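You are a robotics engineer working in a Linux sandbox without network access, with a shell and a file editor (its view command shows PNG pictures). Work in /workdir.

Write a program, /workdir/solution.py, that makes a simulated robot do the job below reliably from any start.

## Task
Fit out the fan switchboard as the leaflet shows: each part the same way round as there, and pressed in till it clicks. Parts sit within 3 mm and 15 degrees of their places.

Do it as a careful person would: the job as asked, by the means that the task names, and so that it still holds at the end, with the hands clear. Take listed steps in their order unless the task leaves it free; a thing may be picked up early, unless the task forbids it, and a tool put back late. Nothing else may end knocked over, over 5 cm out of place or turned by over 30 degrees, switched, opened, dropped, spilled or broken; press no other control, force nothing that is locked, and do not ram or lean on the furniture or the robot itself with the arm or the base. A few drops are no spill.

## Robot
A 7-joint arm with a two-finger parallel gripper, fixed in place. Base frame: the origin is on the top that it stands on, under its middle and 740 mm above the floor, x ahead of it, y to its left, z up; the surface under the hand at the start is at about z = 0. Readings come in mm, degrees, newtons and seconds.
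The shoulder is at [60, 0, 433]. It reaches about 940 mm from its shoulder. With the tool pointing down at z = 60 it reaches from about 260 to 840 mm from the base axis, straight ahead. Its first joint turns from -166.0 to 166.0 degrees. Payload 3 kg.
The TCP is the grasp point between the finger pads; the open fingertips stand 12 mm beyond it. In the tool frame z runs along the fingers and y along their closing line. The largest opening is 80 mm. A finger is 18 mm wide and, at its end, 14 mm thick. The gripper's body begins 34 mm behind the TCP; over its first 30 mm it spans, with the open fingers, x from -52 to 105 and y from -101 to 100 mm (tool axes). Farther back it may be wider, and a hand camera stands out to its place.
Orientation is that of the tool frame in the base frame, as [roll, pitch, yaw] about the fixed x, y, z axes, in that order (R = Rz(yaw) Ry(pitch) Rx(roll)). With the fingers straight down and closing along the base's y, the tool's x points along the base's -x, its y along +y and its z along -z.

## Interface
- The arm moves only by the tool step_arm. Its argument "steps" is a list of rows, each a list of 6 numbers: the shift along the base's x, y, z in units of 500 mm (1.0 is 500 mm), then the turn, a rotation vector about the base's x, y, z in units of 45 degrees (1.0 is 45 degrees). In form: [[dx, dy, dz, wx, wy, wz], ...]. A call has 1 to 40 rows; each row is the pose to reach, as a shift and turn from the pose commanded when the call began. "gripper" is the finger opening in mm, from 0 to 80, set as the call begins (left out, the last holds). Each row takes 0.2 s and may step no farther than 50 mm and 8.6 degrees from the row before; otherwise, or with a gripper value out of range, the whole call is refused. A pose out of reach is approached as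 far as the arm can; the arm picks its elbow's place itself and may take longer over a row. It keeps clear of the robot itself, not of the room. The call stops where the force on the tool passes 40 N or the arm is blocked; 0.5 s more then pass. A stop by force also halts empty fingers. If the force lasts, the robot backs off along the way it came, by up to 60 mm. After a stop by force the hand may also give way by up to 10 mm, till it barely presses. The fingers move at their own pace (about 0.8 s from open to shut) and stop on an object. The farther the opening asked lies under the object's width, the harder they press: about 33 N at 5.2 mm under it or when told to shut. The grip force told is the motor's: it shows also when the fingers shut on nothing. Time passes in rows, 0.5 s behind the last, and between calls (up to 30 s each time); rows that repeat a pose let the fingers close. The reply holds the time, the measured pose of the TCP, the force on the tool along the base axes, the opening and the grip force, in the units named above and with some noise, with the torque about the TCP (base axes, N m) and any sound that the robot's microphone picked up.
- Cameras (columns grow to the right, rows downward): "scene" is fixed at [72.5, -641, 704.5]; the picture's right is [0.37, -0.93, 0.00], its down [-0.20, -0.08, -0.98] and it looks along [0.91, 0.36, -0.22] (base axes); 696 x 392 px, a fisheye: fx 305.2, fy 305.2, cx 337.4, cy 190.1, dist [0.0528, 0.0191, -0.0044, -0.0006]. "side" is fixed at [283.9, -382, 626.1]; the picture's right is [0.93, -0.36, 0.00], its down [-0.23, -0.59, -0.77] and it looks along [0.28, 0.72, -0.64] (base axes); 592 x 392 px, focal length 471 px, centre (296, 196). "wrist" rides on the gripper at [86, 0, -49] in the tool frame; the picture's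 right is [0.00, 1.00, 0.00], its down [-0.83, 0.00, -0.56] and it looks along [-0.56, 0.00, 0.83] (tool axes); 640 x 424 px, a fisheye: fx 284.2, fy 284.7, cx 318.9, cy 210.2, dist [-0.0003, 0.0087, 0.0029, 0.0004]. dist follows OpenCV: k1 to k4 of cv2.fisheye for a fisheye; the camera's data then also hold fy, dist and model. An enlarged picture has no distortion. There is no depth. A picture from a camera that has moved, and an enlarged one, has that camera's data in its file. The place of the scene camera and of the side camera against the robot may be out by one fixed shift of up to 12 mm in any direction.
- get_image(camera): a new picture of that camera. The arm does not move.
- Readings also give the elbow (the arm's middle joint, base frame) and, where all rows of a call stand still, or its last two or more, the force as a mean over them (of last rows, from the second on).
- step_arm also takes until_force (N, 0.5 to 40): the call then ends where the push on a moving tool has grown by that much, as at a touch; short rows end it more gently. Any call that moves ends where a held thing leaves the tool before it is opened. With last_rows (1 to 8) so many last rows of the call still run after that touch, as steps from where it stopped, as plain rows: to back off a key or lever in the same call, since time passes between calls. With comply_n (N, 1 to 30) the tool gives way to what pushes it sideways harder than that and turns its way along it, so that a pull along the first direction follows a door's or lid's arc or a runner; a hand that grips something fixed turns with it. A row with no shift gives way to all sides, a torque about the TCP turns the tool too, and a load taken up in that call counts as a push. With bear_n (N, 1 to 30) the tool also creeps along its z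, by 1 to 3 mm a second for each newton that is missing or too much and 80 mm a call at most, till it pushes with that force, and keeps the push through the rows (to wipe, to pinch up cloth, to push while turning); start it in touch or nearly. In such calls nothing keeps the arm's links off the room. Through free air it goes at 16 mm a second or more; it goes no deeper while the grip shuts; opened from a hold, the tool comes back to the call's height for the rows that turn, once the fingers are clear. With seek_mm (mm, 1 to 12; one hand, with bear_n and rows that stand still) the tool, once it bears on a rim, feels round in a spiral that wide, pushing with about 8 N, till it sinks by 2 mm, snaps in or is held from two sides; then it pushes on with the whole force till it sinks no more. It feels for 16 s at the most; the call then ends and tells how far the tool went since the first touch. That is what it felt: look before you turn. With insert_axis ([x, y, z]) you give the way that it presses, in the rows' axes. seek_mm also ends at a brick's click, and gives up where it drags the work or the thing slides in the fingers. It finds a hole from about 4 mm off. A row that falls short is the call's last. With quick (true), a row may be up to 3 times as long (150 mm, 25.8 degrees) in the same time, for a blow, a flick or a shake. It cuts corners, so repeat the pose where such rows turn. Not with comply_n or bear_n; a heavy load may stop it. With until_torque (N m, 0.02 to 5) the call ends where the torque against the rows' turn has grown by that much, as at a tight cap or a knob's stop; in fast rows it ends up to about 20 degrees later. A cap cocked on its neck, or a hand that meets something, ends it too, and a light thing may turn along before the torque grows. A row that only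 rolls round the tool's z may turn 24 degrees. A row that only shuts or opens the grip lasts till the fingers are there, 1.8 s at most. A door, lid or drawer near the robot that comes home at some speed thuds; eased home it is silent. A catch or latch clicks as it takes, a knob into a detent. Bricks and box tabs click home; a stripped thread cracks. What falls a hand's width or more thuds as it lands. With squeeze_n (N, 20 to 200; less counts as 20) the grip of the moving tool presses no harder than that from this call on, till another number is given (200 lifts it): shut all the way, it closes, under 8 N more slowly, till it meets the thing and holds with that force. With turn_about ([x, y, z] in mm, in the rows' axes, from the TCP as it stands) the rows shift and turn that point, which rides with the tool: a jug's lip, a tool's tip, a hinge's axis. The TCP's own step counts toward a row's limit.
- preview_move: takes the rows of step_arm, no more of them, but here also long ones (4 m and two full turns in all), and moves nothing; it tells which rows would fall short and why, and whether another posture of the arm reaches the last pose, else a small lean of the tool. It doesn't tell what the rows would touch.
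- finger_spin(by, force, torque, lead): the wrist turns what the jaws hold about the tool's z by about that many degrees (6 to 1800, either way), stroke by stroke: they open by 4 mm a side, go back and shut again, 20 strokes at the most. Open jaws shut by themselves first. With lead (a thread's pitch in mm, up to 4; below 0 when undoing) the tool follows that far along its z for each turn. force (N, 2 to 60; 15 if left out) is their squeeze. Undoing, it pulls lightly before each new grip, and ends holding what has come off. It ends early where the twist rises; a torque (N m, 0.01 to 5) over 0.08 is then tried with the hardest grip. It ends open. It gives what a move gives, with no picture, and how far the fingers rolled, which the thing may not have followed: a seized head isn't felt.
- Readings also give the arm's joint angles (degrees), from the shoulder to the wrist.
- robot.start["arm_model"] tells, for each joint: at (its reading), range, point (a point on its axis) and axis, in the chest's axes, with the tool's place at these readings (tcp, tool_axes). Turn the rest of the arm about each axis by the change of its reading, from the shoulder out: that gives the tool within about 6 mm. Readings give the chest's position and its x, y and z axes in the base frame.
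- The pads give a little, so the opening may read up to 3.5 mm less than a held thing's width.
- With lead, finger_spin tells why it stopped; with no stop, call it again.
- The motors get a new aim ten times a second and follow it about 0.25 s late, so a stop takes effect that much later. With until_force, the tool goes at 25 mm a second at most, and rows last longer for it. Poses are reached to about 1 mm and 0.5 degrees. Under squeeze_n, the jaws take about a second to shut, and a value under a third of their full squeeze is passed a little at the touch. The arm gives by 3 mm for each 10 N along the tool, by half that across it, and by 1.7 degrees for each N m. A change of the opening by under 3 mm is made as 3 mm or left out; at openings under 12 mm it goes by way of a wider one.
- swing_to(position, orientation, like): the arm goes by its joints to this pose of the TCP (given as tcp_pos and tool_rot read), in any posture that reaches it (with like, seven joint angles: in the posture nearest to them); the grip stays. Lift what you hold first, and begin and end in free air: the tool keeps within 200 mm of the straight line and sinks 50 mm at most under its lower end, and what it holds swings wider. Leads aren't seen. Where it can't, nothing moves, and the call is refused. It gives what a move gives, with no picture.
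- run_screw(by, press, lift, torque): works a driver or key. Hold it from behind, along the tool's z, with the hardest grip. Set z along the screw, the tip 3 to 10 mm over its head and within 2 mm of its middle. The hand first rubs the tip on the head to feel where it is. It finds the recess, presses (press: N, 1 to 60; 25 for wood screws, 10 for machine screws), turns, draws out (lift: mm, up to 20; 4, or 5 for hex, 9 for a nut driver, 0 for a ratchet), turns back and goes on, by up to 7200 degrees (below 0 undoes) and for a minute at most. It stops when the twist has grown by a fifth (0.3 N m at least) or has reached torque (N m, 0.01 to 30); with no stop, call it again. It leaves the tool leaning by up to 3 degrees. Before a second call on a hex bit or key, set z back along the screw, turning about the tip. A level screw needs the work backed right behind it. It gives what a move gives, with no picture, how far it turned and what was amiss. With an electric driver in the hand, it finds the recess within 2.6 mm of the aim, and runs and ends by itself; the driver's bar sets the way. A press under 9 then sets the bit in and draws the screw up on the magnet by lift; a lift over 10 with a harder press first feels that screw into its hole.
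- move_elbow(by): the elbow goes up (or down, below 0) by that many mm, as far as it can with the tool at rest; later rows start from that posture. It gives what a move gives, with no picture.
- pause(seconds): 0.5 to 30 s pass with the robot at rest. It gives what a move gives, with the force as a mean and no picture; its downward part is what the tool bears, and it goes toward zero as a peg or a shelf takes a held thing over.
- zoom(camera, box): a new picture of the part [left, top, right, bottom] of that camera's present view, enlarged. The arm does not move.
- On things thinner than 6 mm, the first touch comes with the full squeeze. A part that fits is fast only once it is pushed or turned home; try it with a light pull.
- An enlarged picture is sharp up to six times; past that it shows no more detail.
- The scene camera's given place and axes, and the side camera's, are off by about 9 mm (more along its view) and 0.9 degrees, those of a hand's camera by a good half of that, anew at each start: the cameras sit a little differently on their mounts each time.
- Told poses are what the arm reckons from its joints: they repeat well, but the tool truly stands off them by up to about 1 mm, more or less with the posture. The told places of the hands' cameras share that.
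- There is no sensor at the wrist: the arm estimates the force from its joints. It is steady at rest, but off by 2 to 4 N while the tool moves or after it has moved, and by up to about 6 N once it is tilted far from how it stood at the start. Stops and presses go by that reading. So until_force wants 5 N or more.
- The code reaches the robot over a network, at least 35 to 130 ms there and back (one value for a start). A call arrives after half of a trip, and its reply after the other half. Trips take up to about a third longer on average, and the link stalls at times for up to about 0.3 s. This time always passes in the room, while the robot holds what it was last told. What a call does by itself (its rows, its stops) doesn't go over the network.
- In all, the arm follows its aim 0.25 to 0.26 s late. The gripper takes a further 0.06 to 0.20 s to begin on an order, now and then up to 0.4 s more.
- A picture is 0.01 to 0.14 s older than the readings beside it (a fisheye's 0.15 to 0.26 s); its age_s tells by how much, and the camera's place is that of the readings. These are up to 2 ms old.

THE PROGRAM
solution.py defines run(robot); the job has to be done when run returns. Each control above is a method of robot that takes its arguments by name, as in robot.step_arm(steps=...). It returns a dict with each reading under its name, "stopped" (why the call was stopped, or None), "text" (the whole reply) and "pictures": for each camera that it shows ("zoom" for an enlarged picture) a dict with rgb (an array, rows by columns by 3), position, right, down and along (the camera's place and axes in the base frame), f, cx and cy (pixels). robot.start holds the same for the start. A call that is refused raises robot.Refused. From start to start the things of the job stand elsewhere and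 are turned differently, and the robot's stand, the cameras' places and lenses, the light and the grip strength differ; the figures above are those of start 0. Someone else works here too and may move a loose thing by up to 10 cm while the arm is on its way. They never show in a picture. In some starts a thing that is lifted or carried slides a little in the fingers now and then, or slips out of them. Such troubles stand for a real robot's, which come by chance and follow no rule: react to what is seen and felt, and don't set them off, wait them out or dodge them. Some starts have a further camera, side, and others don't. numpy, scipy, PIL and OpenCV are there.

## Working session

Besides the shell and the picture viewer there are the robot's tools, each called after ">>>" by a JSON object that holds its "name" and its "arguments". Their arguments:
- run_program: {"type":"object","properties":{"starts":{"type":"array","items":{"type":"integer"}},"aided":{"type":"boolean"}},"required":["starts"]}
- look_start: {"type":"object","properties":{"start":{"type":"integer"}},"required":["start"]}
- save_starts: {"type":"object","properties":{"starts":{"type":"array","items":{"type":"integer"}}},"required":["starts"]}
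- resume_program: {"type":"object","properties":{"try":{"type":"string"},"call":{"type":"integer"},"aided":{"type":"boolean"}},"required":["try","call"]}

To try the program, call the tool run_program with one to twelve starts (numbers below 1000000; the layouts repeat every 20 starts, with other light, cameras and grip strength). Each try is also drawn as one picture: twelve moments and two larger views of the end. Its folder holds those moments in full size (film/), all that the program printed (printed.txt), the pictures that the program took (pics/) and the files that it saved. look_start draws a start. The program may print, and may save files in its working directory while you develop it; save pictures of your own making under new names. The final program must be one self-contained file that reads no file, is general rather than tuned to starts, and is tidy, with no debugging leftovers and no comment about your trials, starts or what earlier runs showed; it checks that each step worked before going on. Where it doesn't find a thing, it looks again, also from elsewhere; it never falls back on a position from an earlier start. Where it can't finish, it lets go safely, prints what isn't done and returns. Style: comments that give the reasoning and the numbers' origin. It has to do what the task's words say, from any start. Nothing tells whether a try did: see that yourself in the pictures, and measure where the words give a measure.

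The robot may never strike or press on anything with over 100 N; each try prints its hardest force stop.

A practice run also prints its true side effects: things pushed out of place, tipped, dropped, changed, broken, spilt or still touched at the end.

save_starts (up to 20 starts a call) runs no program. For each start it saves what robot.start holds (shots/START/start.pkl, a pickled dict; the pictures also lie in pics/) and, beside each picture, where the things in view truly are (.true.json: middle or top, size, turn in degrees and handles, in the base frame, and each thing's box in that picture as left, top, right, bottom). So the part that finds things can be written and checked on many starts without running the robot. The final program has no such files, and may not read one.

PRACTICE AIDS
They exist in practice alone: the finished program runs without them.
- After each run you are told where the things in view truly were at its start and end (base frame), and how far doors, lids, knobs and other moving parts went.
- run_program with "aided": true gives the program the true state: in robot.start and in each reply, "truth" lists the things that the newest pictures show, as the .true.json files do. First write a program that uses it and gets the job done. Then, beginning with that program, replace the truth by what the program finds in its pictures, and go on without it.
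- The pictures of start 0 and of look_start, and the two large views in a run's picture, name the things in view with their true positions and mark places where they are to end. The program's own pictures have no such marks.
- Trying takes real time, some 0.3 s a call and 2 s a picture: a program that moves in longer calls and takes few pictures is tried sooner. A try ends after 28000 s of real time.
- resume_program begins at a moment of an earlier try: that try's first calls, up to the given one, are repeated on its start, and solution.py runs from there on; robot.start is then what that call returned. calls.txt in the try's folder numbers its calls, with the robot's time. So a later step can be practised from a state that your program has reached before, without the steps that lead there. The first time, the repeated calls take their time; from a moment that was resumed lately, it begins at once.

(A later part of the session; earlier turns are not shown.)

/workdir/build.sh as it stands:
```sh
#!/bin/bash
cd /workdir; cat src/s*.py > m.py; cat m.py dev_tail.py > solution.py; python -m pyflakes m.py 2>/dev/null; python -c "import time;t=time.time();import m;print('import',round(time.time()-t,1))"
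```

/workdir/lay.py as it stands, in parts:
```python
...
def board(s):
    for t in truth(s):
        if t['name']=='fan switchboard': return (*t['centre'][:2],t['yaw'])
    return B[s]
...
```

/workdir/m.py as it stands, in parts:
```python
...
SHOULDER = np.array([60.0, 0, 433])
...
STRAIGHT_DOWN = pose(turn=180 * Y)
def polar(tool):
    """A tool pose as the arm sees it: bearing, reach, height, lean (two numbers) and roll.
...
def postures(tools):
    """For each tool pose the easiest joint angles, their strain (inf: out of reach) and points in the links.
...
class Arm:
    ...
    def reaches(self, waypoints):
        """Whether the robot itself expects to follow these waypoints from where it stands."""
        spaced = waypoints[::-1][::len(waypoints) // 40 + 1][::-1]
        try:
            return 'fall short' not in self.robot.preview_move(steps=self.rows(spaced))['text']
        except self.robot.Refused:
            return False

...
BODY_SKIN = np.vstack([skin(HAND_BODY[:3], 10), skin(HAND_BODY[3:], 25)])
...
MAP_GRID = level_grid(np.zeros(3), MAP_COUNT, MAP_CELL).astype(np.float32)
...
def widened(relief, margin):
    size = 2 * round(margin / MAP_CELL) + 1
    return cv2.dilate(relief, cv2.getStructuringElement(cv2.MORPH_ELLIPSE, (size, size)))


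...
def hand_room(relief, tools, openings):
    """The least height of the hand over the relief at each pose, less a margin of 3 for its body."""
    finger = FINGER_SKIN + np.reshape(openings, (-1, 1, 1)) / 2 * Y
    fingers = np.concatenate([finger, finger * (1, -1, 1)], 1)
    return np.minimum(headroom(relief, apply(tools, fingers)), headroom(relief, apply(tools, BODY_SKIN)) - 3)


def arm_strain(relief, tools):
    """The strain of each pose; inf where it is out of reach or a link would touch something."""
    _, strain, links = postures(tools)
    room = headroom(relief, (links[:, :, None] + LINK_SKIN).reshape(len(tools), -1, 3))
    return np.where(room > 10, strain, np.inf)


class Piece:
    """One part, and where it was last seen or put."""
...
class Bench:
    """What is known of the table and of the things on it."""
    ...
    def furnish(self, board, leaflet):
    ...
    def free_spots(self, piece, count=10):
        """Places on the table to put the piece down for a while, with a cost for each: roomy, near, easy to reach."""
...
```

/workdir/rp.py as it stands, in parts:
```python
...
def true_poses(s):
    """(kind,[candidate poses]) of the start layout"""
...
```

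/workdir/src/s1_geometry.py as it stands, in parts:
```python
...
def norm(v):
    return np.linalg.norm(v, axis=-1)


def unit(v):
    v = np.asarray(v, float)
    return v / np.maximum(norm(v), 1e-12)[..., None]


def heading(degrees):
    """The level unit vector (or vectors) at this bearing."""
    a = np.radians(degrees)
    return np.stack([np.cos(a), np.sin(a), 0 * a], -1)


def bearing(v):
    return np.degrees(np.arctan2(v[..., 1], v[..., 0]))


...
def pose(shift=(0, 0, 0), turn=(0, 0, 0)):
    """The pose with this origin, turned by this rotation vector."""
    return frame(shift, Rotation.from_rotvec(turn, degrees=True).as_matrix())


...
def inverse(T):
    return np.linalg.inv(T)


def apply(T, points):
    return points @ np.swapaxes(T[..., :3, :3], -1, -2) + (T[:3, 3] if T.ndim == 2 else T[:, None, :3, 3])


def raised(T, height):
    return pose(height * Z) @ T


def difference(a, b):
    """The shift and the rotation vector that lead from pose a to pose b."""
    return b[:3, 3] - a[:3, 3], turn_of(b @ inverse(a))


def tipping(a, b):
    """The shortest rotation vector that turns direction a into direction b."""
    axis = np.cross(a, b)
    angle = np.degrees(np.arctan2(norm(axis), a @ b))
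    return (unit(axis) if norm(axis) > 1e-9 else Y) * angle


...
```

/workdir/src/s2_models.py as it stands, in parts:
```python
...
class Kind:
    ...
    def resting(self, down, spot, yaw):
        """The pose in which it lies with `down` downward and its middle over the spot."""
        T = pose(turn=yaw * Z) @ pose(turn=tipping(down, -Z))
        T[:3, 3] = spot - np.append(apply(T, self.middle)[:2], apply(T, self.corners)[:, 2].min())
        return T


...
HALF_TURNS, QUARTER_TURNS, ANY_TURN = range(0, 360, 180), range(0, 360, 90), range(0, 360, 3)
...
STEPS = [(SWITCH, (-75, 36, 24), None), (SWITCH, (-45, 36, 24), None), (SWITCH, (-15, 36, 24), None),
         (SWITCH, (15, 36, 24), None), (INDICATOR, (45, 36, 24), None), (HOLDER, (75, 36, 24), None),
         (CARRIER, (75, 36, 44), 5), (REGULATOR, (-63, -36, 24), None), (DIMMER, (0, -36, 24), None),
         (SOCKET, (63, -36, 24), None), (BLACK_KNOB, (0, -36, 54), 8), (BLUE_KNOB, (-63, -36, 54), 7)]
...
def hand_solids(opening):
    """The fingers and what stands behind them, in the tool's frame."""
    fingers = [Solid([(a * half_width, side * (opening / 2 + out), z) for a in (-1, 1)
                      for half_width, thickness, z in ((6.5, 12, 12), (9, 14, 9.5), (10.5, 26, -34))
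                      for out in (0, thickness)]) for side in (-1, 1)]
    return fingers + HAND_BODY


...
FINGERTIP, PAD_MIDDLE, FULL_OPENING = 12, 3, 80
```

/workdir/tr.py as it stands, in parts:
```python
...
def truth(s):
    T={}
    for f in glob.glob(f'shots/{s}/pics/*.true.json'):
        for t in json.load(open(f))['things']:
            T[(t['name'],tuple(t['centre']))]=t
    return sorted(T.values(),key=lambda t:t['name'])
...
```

View /workdir/v/a.png

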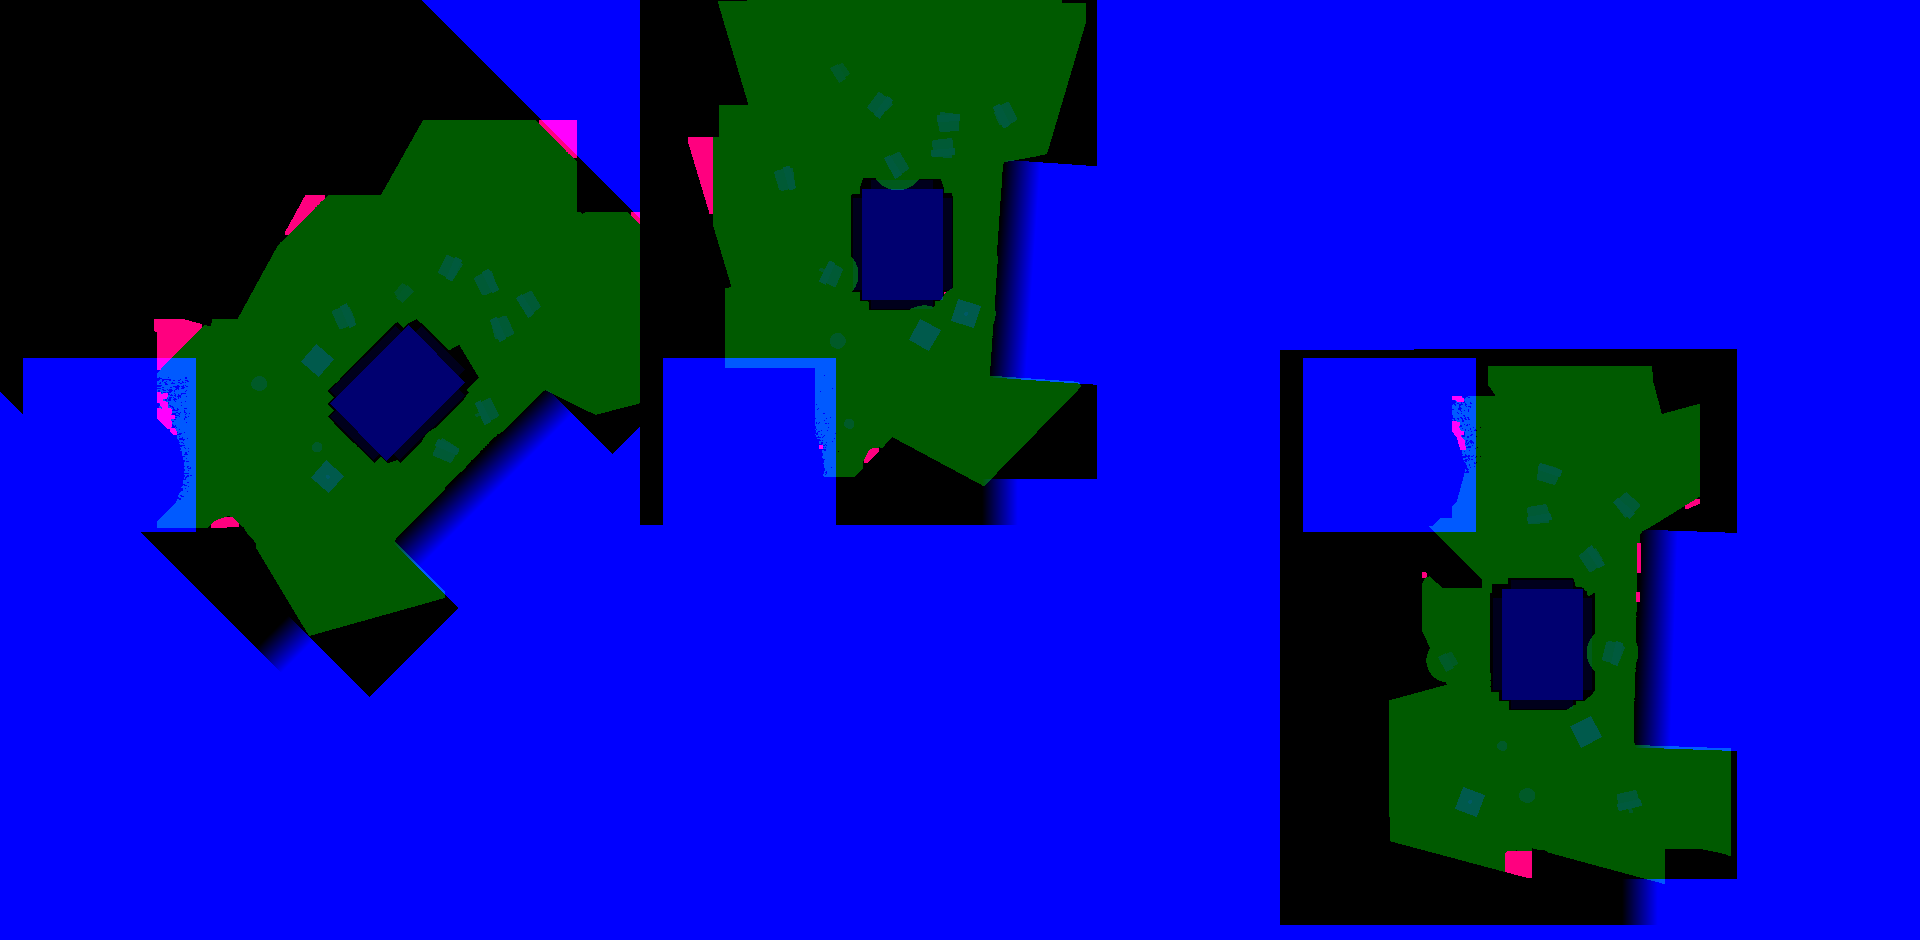

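```bash
cd /workdir && cat > src/s6_plan.py <<'EOF'
# ---------------------------------------------------------------- planning a hold

PLAY, TIGHT_PLAY = 14, 8  # how much wider than the part the fingers open
TIP_CLEARANCE = 2         # of the fingertips over the table or the board
HOVER = 45                # height over a hold from which the camera checks the part
FINGER_CORNERS = hand_solids(0)[0].corners * (1, 0, 1)


class Hold:
    """A way to take a piece: the tool's pose, the width between the pads, and how awkward it is."""

    def __init__(self, piece, tool, width, cost):
        self.tool, self.width, self.cost = tool, width, cost
        self.opening = min(width + PLAY, FULL_OPENING)
        self.held = inverse(tool) @ piece.pose  # the part in the tool's frame


class Move:
    """Taking a piece with a hold and bringing it to `goal`: its seat, or a spot on the table."""

    def __init__(self, purpose, hold, goal, cost):
        self.purpose, self.hold, self.goal, self.cost = purpose, hold, goal, cost


def hold_on(piece, closing, tilt, next_floor=None):
    """Close along this level direction, leaning by `tilt` about it, on the part's outermost points.

    The hand is drawn back till its fingertips clear the table, and also `next_floor`: the plane
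    (downward normal, height), in the part's frame, on which the part is to be put.
    """
    corners, line = piece.corners, heading(closing)
    along = corners @ line
    middle = (corners[along > along.max() - 1.5].mean(0) + corners[along < along.min() + 1.5].mean(0)) / 2
    middle += line * ((along.max() + along.min()) / 2 - middle @ line)
    tool = pose(middle, (closing - 90) * Z) @ STRAIGHT_DOWN @ pose(turn=tilt * Y) @ pose(-PAD_MIDDLE * Z)
    floors = [(Z, corners[:, 2].min())]
    if next_floor:
        up = piece.pose[:3, :3] @ -next_floor[0]
        floors.append((up, up @ piece.pose[:3, 3] + next_floor[1]))
    for up, level in floors:
        tool = pose(up * max(0, level + TIP_CLEARANCE - (apply(tool, FINGER_CORNERS) @ up).min())) @ tool
    return tool, np.ptp(along)


class Planner:
    """Chooses the next move for one piece among the things as they stand now."""

    def __init__(self, bench, piece):
        self.bench, self.piece = bench, piece
        relief = bench.relief(piece)
        self.near, self.wide = widened(relief, 2), widened(relief, 8)
        self.spots = bench.free_spots(piece)

    def rate(self, tools, openings):
        """The cost of standing at each pose: inf where the hand does not fit or reach, more where it is tight."""
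        cost = np.full(len(tools), np.inf)
        fits = hand_room(self.near, tools, openings) > 1
        if fits.any():
            tight = hand_room(self.wide, tools[fits], np.broadcast_to(openings, len(tools))[fits]) < 1
            cost[fits] = arm_strain(self.near, tools[fits]) + tight
        return cost

    def holds(self, piece, closings, tilts, next_floor=None):
        """The feasible holds, the best first. `closings` pairs each closing direction with a cost."""
        holds = [Hold(piece, *hold_on(piece, closing, tilt, next_floor), cost + (tilt / 60) ** 2)
                 for closing, cost in closings for tilt in tilts]
        holds = [hold for hold in holds if hold.width + TIGHT_PLAY < FULL_OPENING]
        if not holds:
            return []
        tools = np.array([hold.tool for hold in holds])
        roomy = self.rate(tools, [hold.opening for hold in holds])
        narrow = self.rate(tools, [hold.width + TIGHT_PLAY for hold in holds]) + 1.5
        for hold, with_play, without in zip(holds, roomy, narrow):
            if without < with_play:
                hold.opening = hold.width + TIGHT_PLAY
            hold.cost += min(with_play, without)
            hold.cost += 2 * sum(norm(shift) < 15 and norm(turn) < 14
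                                 for shift, turn in (difference(tool, hold.tool) for tool in piece.failed))
        return sorted((hold for hold in holds if np.isfinite(hold.cost)), key=lambda hold: hold.cost)

    def best_goals(self, purpose, hold, goals, costs):
        """Moves that bring the hold to each goal that the hand can get at, the best first."""
        costs = hold.cost + costs + self.rate(np.array(goals) @ inverse(hold.held), hold.width + TIGHT_PLAY + 2)
        return [Move(purpose, hold, goals[k], costs[k]) for k in np.argsort(costs) if np.isfinite(costs[k])]

    def table_goals(self, down, step=30):
        goals = [(self.piece.kind.resting(down, spot, bearing(spot - SHOULDER) + yaw), cost)
                 for spot, cost in self.spots for yaw in range(0, 360, step)]
        return [goal for goal, _ in goals], np.array([cost for _, cost in goals])

    def fittings(self, piece, seat):
        """From above onto an upright part, and straight down into the seat."""
        if not piece.upright:
            return []
        kind, ahead = piece.kind, bearing(piece.pose[:3, 1])
        closings = ([(ahead + turn, 0) for turn in range(0, 360, 30)] if kind.round else
                    [(ahead, 0), (ahead + 180, 0), (ahead + 90, 2), (ahead - 90, 2)])
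        goals = [seat @ pose(turn=turn * Z) for turn in ([0] if kind.marks else kind.turns[::10 if kind.round else 1])]
        # The camera sees the seat best, and the wrist is easiest, with little roll.
        return [move for hold in self.holds(piece, closings, [0], (-Z, kind.skirt))
                for move in self.best_goals('fit', hold, goals, np.array(
                    [abs(polar(goal @ inverse(hold.held))[5]) / 300 for goal in goals]))[:1]]

    def turning_holds(self, piece):
        """Holds that can tip the part a quarter turn toward upright, each with the way it then rests.

        The hand leans one way to take the part and the other way to put it down. It can lean about
        50 degrees with the camera on top and 35 with the camera below, just enough for that.
        """
        kind, axes = piece.kind, piece.pose[:3, :3]
        if piece.upright:
            return []
        down = -axes[2]
        if down[2] < 0.5:
            rests = [-Z]
        elif kind.round:
            rests = [heading(way) for way in (0, 90, 180, 270)]
        else:
            rests = [kind.downs[1], kind.downs[1] * (-1, 1, 1)]
        found = []
        for rest in rests:
            hinge = axes @ np.cross(down, rest)
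            swing = norm(tipping(down, rest))
            tilts = [tilt for tilt in np.arange(-57.5, 58, 2.5) if abs(tilt) > swing - 65]
            closings = [(bearing(hinge), 0), (bearing(hinge) + 180, 0)]
            for hold in self.holds(piece, closings, tilts, (rest, -(kind.corners @ rest).max())):
                if -Z @ pose(turn=tipping(rest, -Z))[:3, :3] @ hold.held[2, :3] > np.cos(np.radians(65)):
                    found.append((hold, rest))
        return found

    def turnings(self):
        moves = []
        for hold, rest in self.turning_holds(self.piece):
            # Let go with a slight lean, the part drops onto its foot by itself: it topples only past 20 degrees.
            came_from = -self.piece.pose[2, :3]
            for lean in (0, 4, 8):
                down = pose(turn=lean * unit(tipping(rest, came_from)))[:3, :3] @ rest
                alone = self.piece.kind.resting(down, np.zeros(3), 0) @ inverse(hold.held)
                room = hand_room(np.zeros_like(self.near), alone[None], hold.opening)[0]
                if room > 1 and self.spots:
                    spare = min(apply(tool, BODY_SKIN)[:, 2].min() for tool in (alone, hold.tool))
                    moves.append((hold.cost + lean / 6 + (12 - spare).clip(0) / 6, hold, down))
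                    break
        moves.sort(key=lambda entry: entry[0])
        return [move for cost, hold, down in moves[:6] for goals, costs in [self.table_goals(down)]
                for move in self.best_goals('turn', hold, goals, costs + cost - hold.cost)[:2]]

    def shifts(self, seat):
        """Carry the part, lying as it does, to a spot where the next move is easy.

        Any hold will do, even a slanting one across its corners where the arm barely reaches.
        """
        piece = self.piece
        level = [(bearing(piece.pose[:3, k]), cost) for k, cost in enumerate((0.3, 0, 1.2)) if abs(piece.pose[2, k]) < 0.3]
        square = [(way + half, cost) for way, cost in level for half in HALF_TURNS]
        if piece.kind.round and abs(piece.pose[2, 2]) > 0.9:
            square = [(way, 0) for way in range(0, 360, 20)]
        slanting = [(way + off, cost + 1.5 + abs(off) / 15) for way, cost in square[:4]
                    for off in (-45, -30, -20, -10, 10, 20, 30)]
        holds = self.holds(piece, square, range(-50, 51, 5))
        if not holds or holds[0].cost > 2.5:
            holds = sorted(holds + self.holds(piece, slanting, range(-45, 46, 3)), key=lambda hold: hold.cost)
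        if not holds or not self.spots:
            return []
        goals, costs = self.table_goals(-piece.pose[2, :3])
        moves = sorted((move for hold in holds[:4] for move in self.best_goals('shift', hold, goals, costs)[:10]),
                       key=lambda move: move.cost)
        outlook = {}
        for move in moves:
            if id(move.goal) not in outlook:
                there = Piece(piece.kind, move.goal)
                following = (self.fittings(there, seat) if there.upright else [hold for hold, _ in self.turning_holds(there)])
                outlook[id(move.goal)] = min([option.cost for option in following] + [6])
            move.cost += 1.5 + 2 * piece.shifts + outlook[id(move.goal)]
        return moves

    def moves(self, seat):
        """All moves that bring the piece nearer to its seat, the best first."""
        moves = self.fittings(self.piece, seat) + self.turnings()
        if min([move.cost for move in moves] + [np.inf]) > (2.5 if self.piece.upright else 4.5):
            moves += self.shifts(seat)
        return sorted(moves, key=lambda move: move.cost)


EOF
./build.sh; cat > t_plan.py <<'EOF'
from rp import *; import sys,lay,tr,time,copy
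LEAF={0:(0,204,0),3:(48,189,-4),4:(-12,191,-2),6:(35,177+20,3),12:(105,196,0),14:(16,190,0),19:(32,207,0)}
def world(s):
    x,y,a=lay.board(s); B=pose((x,y,0),a*Z); lt=[t for t in tr.truth(s) if t['name']=='leaflet']
    L=pose((*lt[0]['centre'][:2],0),lt[0]['yaw']*Z)@pose((0,-96.5,0)) if lt else B@pose((*LEAF.get(s,(0,200,0))[:2],0),LEAF.get(s,(0,200,0))[2]*Z)
    b=Bench(); b.furnish(B,L); x,y,_=np.moveaxis(apply(inverse(B),MAP_GRID),-1,0)
    b.bare=(x>-480)&(x<410)&(y>-340)&(y<300)
    for k,c in true_poses(s):
        T=c[0]; b.loose.append(Piece(k,k.resting(-T[2,:3] if abs(T[2,2])>.9 else k.downs[1],apply(T,k.middle)*(1,1,0),0)))
        p=b.loose[-1]; p.pose=pose(p.middle*(1,1,0),(bearing(T[:3,1])-bearing(p.pose[:3,1]))*Z)@pose(-p.middle*(1,1,0))@p.pose
    return b
def desc(mv):
    a,g=polar(mv.hold.tool),polar(mv.goal@inverse(mv.hold.held))
    return f"{mv.purpose}({mv.cost:.1f} w{mv.hold.width:.0f}+{mv.hold.opening-mv.hold.width:.0f} r{a[1]:.0f} t{norm(a[3:5]):.0f}>r{g[1]:.0f} t{norm(g[3:5]):.0f})"
if __name__=='__main__':
  for s in map(int,sys.argv[1:]):
    b=world(s); t=time.time(); out=[]; tot=0
    for i,(k,place,_) in enumerate(STEPS):
        seat=b.board@pose(place); p=min((p for p in b.loose if p.kind is k),key=lambda p:norm(p.middle-SHOULDER)); line=[]
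        for n in range(6):
            mv=Planner(b,p).moves(seat)
            if not mv: line.append('STUCK'); break
            mv=mv[0]; line.append(desc(mv)); tot+=1
            if mv.purpose=='fit': break
            p.shifts+=mv.purpose=='shift'; p.pose=mv.goal
            if mv.purpose=='turn': p.pose=pose(p.pose[:3,3])@pose(turn=tipping(p.pose[:3,2],Z))@pose(-p.pose[:3,3])@p.pose; p.pose=raised(p.pose,-p.corners[:,2].min())
        b.loose.remove(p); p.pose=seat; b.fitted[i]=p
        out.append(f"  {k.name[:12]:12} "+' '.join(line))
    print('start',s,'moves',tot,round(time.time()-t),'s'); print('\n'.join(out))
EOF
python t_plan.py 0 7
```

```text
import 0.5
start 0 moves 27 10 s
  white switch shift(4.3 w37+14 r598 t5>r466 t5) shift(4.6 w45+14 r469 t0>r469 t0) shift(6.6 w45+14 r469 t0>r469 t0) shift(8.6 w45+14 r469 t0>r469 t0) shift(10.6 w45+14 r469 t0>r469 t0) shift(12.6 w45+14 r469 t0>r469 t0)
  white switch turn(2.1 w45+14 r718 t30>r593 t53) fit(0.1 w45+14 r591 t0>r574 t0)
  white switch shift(3.2 w45+14 r763 t0>r581 t0) turn(1.9 w45+14 r580 t28>r593 t56) fit(0.1 w45+14 r591 t0>r548 t0)
  white switch turn(1.9 w45+14 r761 t30>r593 t53) fit(0.1 w45+14 r591 t0>r522 t0)
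  red indicato turn(2.6 w45+14 r484 t20>r521 t59) fit(0.1 w45+14 r519 t0>r497 t0)
  ivory fuse h shift(3.8 w45+14 r835 t30>r571 t30) turn(1.6 w45+14 r568 t25>r538 t58) fit(0.1 w45+14 r535 t0>r472 t0)
  green fuse c turn(2.9 w32+14 r615 t35>r526 t55) fit(0.1 w32+14 r519 t0>r472 t0)
  cream fan re fit(1.1 w45+14 r353 t0>r559 t0)
  grey dimmer  shift(4.1 w41+14 r678 t0>r536 t0) turn(0.6 w45+14 r543 t30>r534 t53) fit(1.1 w45+14 r530 t0>r501 t0)
  white socket fit(1.1 w45+14 r398 t0>r445 t0)
  black dimmer fit(0.0 w18+14 r334 t0>r501 t0)
  blue regulat fit(0.7 w29+14 r276 t0>r559 t0)
start 7 moves 26 8 s
  white switch turn(1.5 w45+14 r479 t28>r512 t56) fit(0.1 w45+14 r508 t0>r579 t0)
  white switch turn(0.9 w45+14 r604 t30>r515 t53) fit(0.1 w45+14 r512 t0>r551 t0)
  white switch shift(2.9 w45+14 r679 t0>r522 t0) turn(0.8 w45+14 r524 t28>r510 t56) fit(0.1 w45+14 r506 t0>r524 t0)
  white switch shift(8.0 w42+14 r842 t36>r516 t36) turn(0.8 w45+14 r522 t30>r510 t53) fit(0.1 w45+14 r506 t0>r497 t0)
  red indicato shift(2.1 w45+14 r378 t0>r450 t0) turn(0.6 w45+14 r451 t30>r454 t53) fit(0.1 w45+14 r450 t0>r470 t0)
  ivory fuse h shift(2.7 w45+14 r729 t0>r511 t0) turn(0.7 w45+14 r513 t28>r504 t56) fit(0.1 w45+14 r501 t0>r444 t0)
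  green fuse c turn(2.9 w32+14 r626 t35>r526 t55) fit(0.1 w32+14 r518 t0>r444 t0)
  cream fan re fit(1.1 w45+14 r445 t0>r543 t0)
  grey dimmer  shift(3.2 w45+14 r230 t15>r511 t15) turn(0.6 w45+14 r513 t30>r504 t53) fit(1.1 w45+14 r501 t0>r483 t0)
  white socket fit(3.3 w46+14 r355 t0>r424 t0)
  black dimmer shift(2.5 w18+14 r243 t20>r440 t20) fit(0.0 w18+14 r439 t0>r483 t0)
  blue regulat fit(1.1 w29+14 r267 t0>r543 t0)
```

```bash
cd /workdir && cat > t2.py <<'EOF'
from t_plan import *
b=world(0); k,place,_=STEPS[0]; seat=b.board@pose(place); p=min((p for p in b.loose if p.kind is k),key=lambda p:norm(p.middle-SHOULDER))
mv=Planner(b,p).moves(seat)[0]; p.pose=mv.goal
P=Planner(b,p); print(p.pose,P.spots)
for h,r in P.turning_holds(p): print(round(h.cost,2),polar(h.tool))
print([desc(m) for m in P.turnings()])
EOF
python t2.py
```

```text
[[  0.09   0.61   0.79 504.39]
 [ -0.07   0.79  -0.6  -51.07]
 [ -0.99   0.     0.12   9.08]
 [  0.     0.     0.     1.  ]] [(array([516., -60.,   0.]), np.float64(0.9806804372913556)), (array([ 452., -180.,    0.]), np.float64(1.0129374007359455)), (array([ 468., -116.,    0.]), np.float64(1.1775813252893652)), (array([ 476., -236.,    0.]), np.float64(1.5026067515569883)), (array([ 404., -140.,    0.]), np.float64(1.7732673372013683)), (array([476., 420.,   0.]), np.float64(1.9874034704940653)), (array([572., -36.,   0.]), np.float64(2.255444200035686)), (array([340., 316.,   0.]), np.float64(2.402967589024346)), (array([420., 396.,   0.]), np.float64(2.551599707819026)), (array([ 532., -212.,    0.]), np.float64(2.7768163637864887))]
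0.15 [ -8.18 469.67  15.5    9.79  17.44  29.32]
0.18 [ -8.19 469.78  15.57  11.01  19.62  29.31]
0.21 [ -8.19 469.89  15.62  12.24  21.8   29.3 ]
0.25 [ -8.2  469.99  15.65  13.46  23.98  29.3 ]
0.29 [ -8.21 470.09  15.64  14.68  26.16  29.29]
0.34 [ -8.21 470.19  15.61  15.9   28.35  29.28]
[]
```

```bash
cd /workdir && cat >> t2.py <<'EOF'
for h,r in P.turning_holds(p):
    alone=k.resting(r,np.zeros(3),0)@inverse(h.held); print(alone[:3].ravel(),hand_room(np.zeros_like(P.near),alone[None],h.opening))
    g,c=P.table_goals(r); T=np.array(g)@inverse(h.held); print((hand_room(P.near,T,55)>1).sum(),np.isfinite(postures(T)[1]).sum(),np.isfinite(arm_strain(P.near,T)).sum())
EOF
python t2.py | tail -12
```

```text
[-0.45 -0.    0.89 -3.35 -0.    1.   -0.    0.01 -0.89 -0.   -0.45 26.43] [-42.02]
0 94 55
[-0.49 -0.    0.87 -3.41 -0.    1.   -0.    0.01 -0.87 -0.   -0.49 26.56] [-36.73]
0 94 61
[-0.53 -0.    0.85 -3.44 -0.    1.   -0.    0.01 -0.85 -0.   -0.53 26.68] [-31.33]
0 94 62
[-0.56  0.    0.83 -3.45 -0.    1.   -0.    0.01 -0.83  0.   -0.56 26.8 ] [-25.83]
0 90 60
[-0.6  -0.    0.8  -3.44 -0.    1.   -0.    0.01 -0.8  -0.   -0.6  26.91] [-20.24]
0 90 61
[-0.63 -0.    0.77 -3.39  0.    1.   -0.    0.01 -0.77 -0.   -0.63 27.02] [-15.59]
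0 91 64
```

```bash
cd /workdir && cat > ed.py <<'EOF'
def sub(f,a,b,n=1):
    f=f if '/' in f else __import__('glob').glob(f'src/{f}*')[0]
    s=open(f).read(); assert a in s,(f,a); assert n==0 or s.count(a)==1,('not unique',a); open(f,'w').write(s.replace(a,b))
def between(f,a,b,new):
    f=f if '/' in f else __import__('glob').glob(f'src/{f}*')[0]
    s=open(f).read(); i=s.index(a); j=s.index(b,i) if b else len(s); open(f,'w').write(s[:i]+new+s[j:])
EOF
python - <<'EOF'
from ed import *
between('s6',"        found = []\n","    def shifts(","""        found = []
        for rest in rests:
            hinge = bearing(axes @ np.cross(down, rest))
            tilts = [tilt for tilt in np.arange(-55, 56, 2.5) if abs(tilt) > norm(tipping(down, rest)) - 65]
            for hold in self.holds(piece, [(hinge, 0), (hinge + 180, 0)], tilts, (rest, -(kind.corners @ rest).max())):
                options = []
                # Let go with a slight lean, the part drops onto its foot by itself: it topples only past 20 degrees.
                for lean in (0, 4, 8):
                    released = pose(turn=lean * unit(tipping(rest, down)))[:3, :3] @ rest
                    tool = kind.resting(released, np.zeros(3), 0) @ inverse(hold.held)
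                    spare = min(apply(T, BODY_SKIN)[:, 2].min() for T in (tool, hold.tool))
                    if spare > 4.5 and apply(tool, FINGER_CORNERS)[:, 2].min() > 1:
                        cost = lean / 6 + (12 - spare).clip(0) / 5 + (norm(tipping(tool[:3, 2], -Z)) / 60) ** 2
                        options.append((cost, lean, released))
                if options:
                    cost, _, released = min(options)
                    hold.cost += cost
                    found.append((hold, released))
        return sorted(found, key=lambda entry: entry[0].cost)

    def turnings(self):
        return [move for hold, down in self.turning_holds(self.piece)[:8] if self.spots
                for move in self.best_goals('turn', hold, *self.table_goals(down))[:2]]

""")
sub('s6',"(2.5 if self.piece.upright else 4.5)","(2.5 if self.piece.upright else 5)")
EOF
./build.sh; python t_plan.py 0 1 2 3 4 5 6 7 8 9 > plan_a.txt & python t_plan.py 10 11 12 13 14 15 16 17 18 19 > plan_b.txt; wait; grep -h start plan_?.txt | tr '\n' ';'; echo; grep -h -E 'start|STUCK|\(([5-9]|[1-9][0-9])\.' plan_?.txt | cut -c1-220
```

```text
import 0.5
start 0 moves 24 9 s;start 1 moves 27 13 s;start 2 moves 23 7 s;start 3 moves 28 16 s;start 4 moves 25 9 s;start 5 moves 26 12 s;start 6 moves 21 6 s;start 7 moves 26 14 s;start 8 moves 24 8 s;start 9 moves 25 8 s;start 10 moves 23 8 s;start 11 moves 24 9 s;start 12 moves 23 9 s;start 13 moves 26 11 s;start 14 moves 24 6 s;start 15 moves 22 5 s;start 16 moves 24 6 s;start 17 moves 26 9 s;start 18 moves 25 9 s;start 19 moves 23 9 s;
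start 0 moves 24 9 s
  white switch shift(5.4 w37+14 r598 t5>r440 t5) turn(2.5 w45+14 r437 t32>r436 t51) fit(0.1 w45+14 r435 t0>r600 t0)
  ivory fuse h shift(5.1 w45+14 r835 t30>r588 t30) turn(1.6 w45+14 r590 t30>r538 t53) fit(0.1 w45+14 r535 t0>r472 t0)
  grey dimmer  shift(5.0 w41+14 r678 t0>r536 t0) turn(1.4 w45+14 r543 t30>r534 t53) fit(1.1 w45+14 r530 t0>r501 t0)
start 1 moves 27 13 s
  green fuse c shift(10.5 w30+14 r837 t36>r600 t36) turn(3.5 w32+14 r600 t35>r601 t55) fit(0.1 w32+14 r597 t0>r444 t0)
start 2 moves 23 7 s
start 3 moves 28 16 s
  red indicato shift(8.4 w47+14 r829 t42>r571 t42) turn(1.9 w45+14 r562 t30>r575 t53) fit(0.1 w45+14 r573 t0>r481 t0)
  ivory fuse h shift(5.6 w32+14 r647 t5>r573 t5) turn(1.5 w45+14 r584 t30>r575 t53) fit(0.1 w45+14 r573 t0>r456 t0)
  green fuse c shift(5.3 w32+14 r803 t20>r577 t20) turn(3.0 w32+14 r579 t35>r579 t55) fit(0.1 w32+14 r573 t0>r456 t0)
start 4 moves 25 9 s
start 5 moves 26 12 s
  white switch shift(5.2 w37+14 r633 t0>r494 t0) turn(1.6 w45+14 r503 t30>r495 t53) fit(0.1 w45+14 r492 t0>r479 t0)
start 6 moves 21 6 s
start 7 moves 26 14 s
  white switch shift(8.9 w42+14 r842 t36>r516 t36) turn(1.6 w45+14 r522 t30>r510 t53) fit(0.1 w45+14 r506 t0>r497 t0)
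start 8 moves 24 8 s
  white switch shift(7.4 w51+14 r249 t12>r445 t12) turn(1.5 w45+14 r455 t30>r446 t53) fit(0.1 w45+14 r443 t0>r485 t0)
start 9 moves 25 8 s
  white switch turn(5.4 w45+8 r685 t30>r533 t53) fit(0.1 w45+14 r530 t0>r436 t0)
  green fuse c shift(5.2 w32+14 r577 t10>r583 t10) turn(3.1 w32+14 r585 t35>r542 t55) fit(0.1 w32+14 r535 t0>r363 t0)
start 10 moves 23 8 s
  white switch shift(7.4 w51+14 r274 t9>r542 t9) turn(1.6 w45+14 r553 t30>r545 t53) fit(0.1 w45+14 r541 t0>r472 t0)
start 11 moves 24 9 s
  grey dimmer  shift(5.9 w47+14 r472 t0>r449 t0) turn(1.4 w45+14 r457 t30>r448 t53) fit(1.1 w45+14 r444 t0>r436 t0)
start 12 moves 23 9 s
  green fuse c shift(5.3 w32+14 r585 t0>r577 t0) turn(3.0 w32+14 r579 t35>r579 t55) fit(0.1 w32+14 r572 t0>r414 t0)
start 13 moves 26 11 s
  white switch shift(5.2 w37+14 r547 t0>r436 t0) turn(1.6 w45+14 r444 t30>r436 t53) fit(0.1 w45+14 r433 t0>r489 t0)
  ivory fuse h shift(6.1 w45+14 r796 t35>r602 t35) turn(2.4 w45+14 r599 t28>r612 t56) fit(0.1 w45+14 r610 t0>r395 t0)
start 14 moves 24 6 s
  green fuse c shift(5.7 w32+14 r429 t0>r509 t0) turn(3.0 w32+14 r511 t35>r516 t55) fit(0.2 w32+14 r508 t0>r362 t0)
start 15 moves 22 5 s
start 16 moves 24 6 s
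  green fuse c shift(5.2 w32+14 r576 t5>r584 t5) turn(3.1 w32+14 r585 t35>r542 t55) fit(0.1 w32+14 r535 t0>r363 t0)
start 17 moves 26 9 s
  red indicato shift(5.3 w36+14 r806 t15>r575 t15) turn(1.7 w45+14 r579 t30>r576 t53) fit(0.1 w45+14 r573 t0>r456 t0)
  green fuse c shift(5.2 w32+14 r800 t15>r577 t15) turn(3.0 w32+14 r580 t35>r579 t55) fit(0.1 w32+14 r573 t0>r429 t0)
start 18 moves 25 9 s
start 19 moves 23 9 s
```

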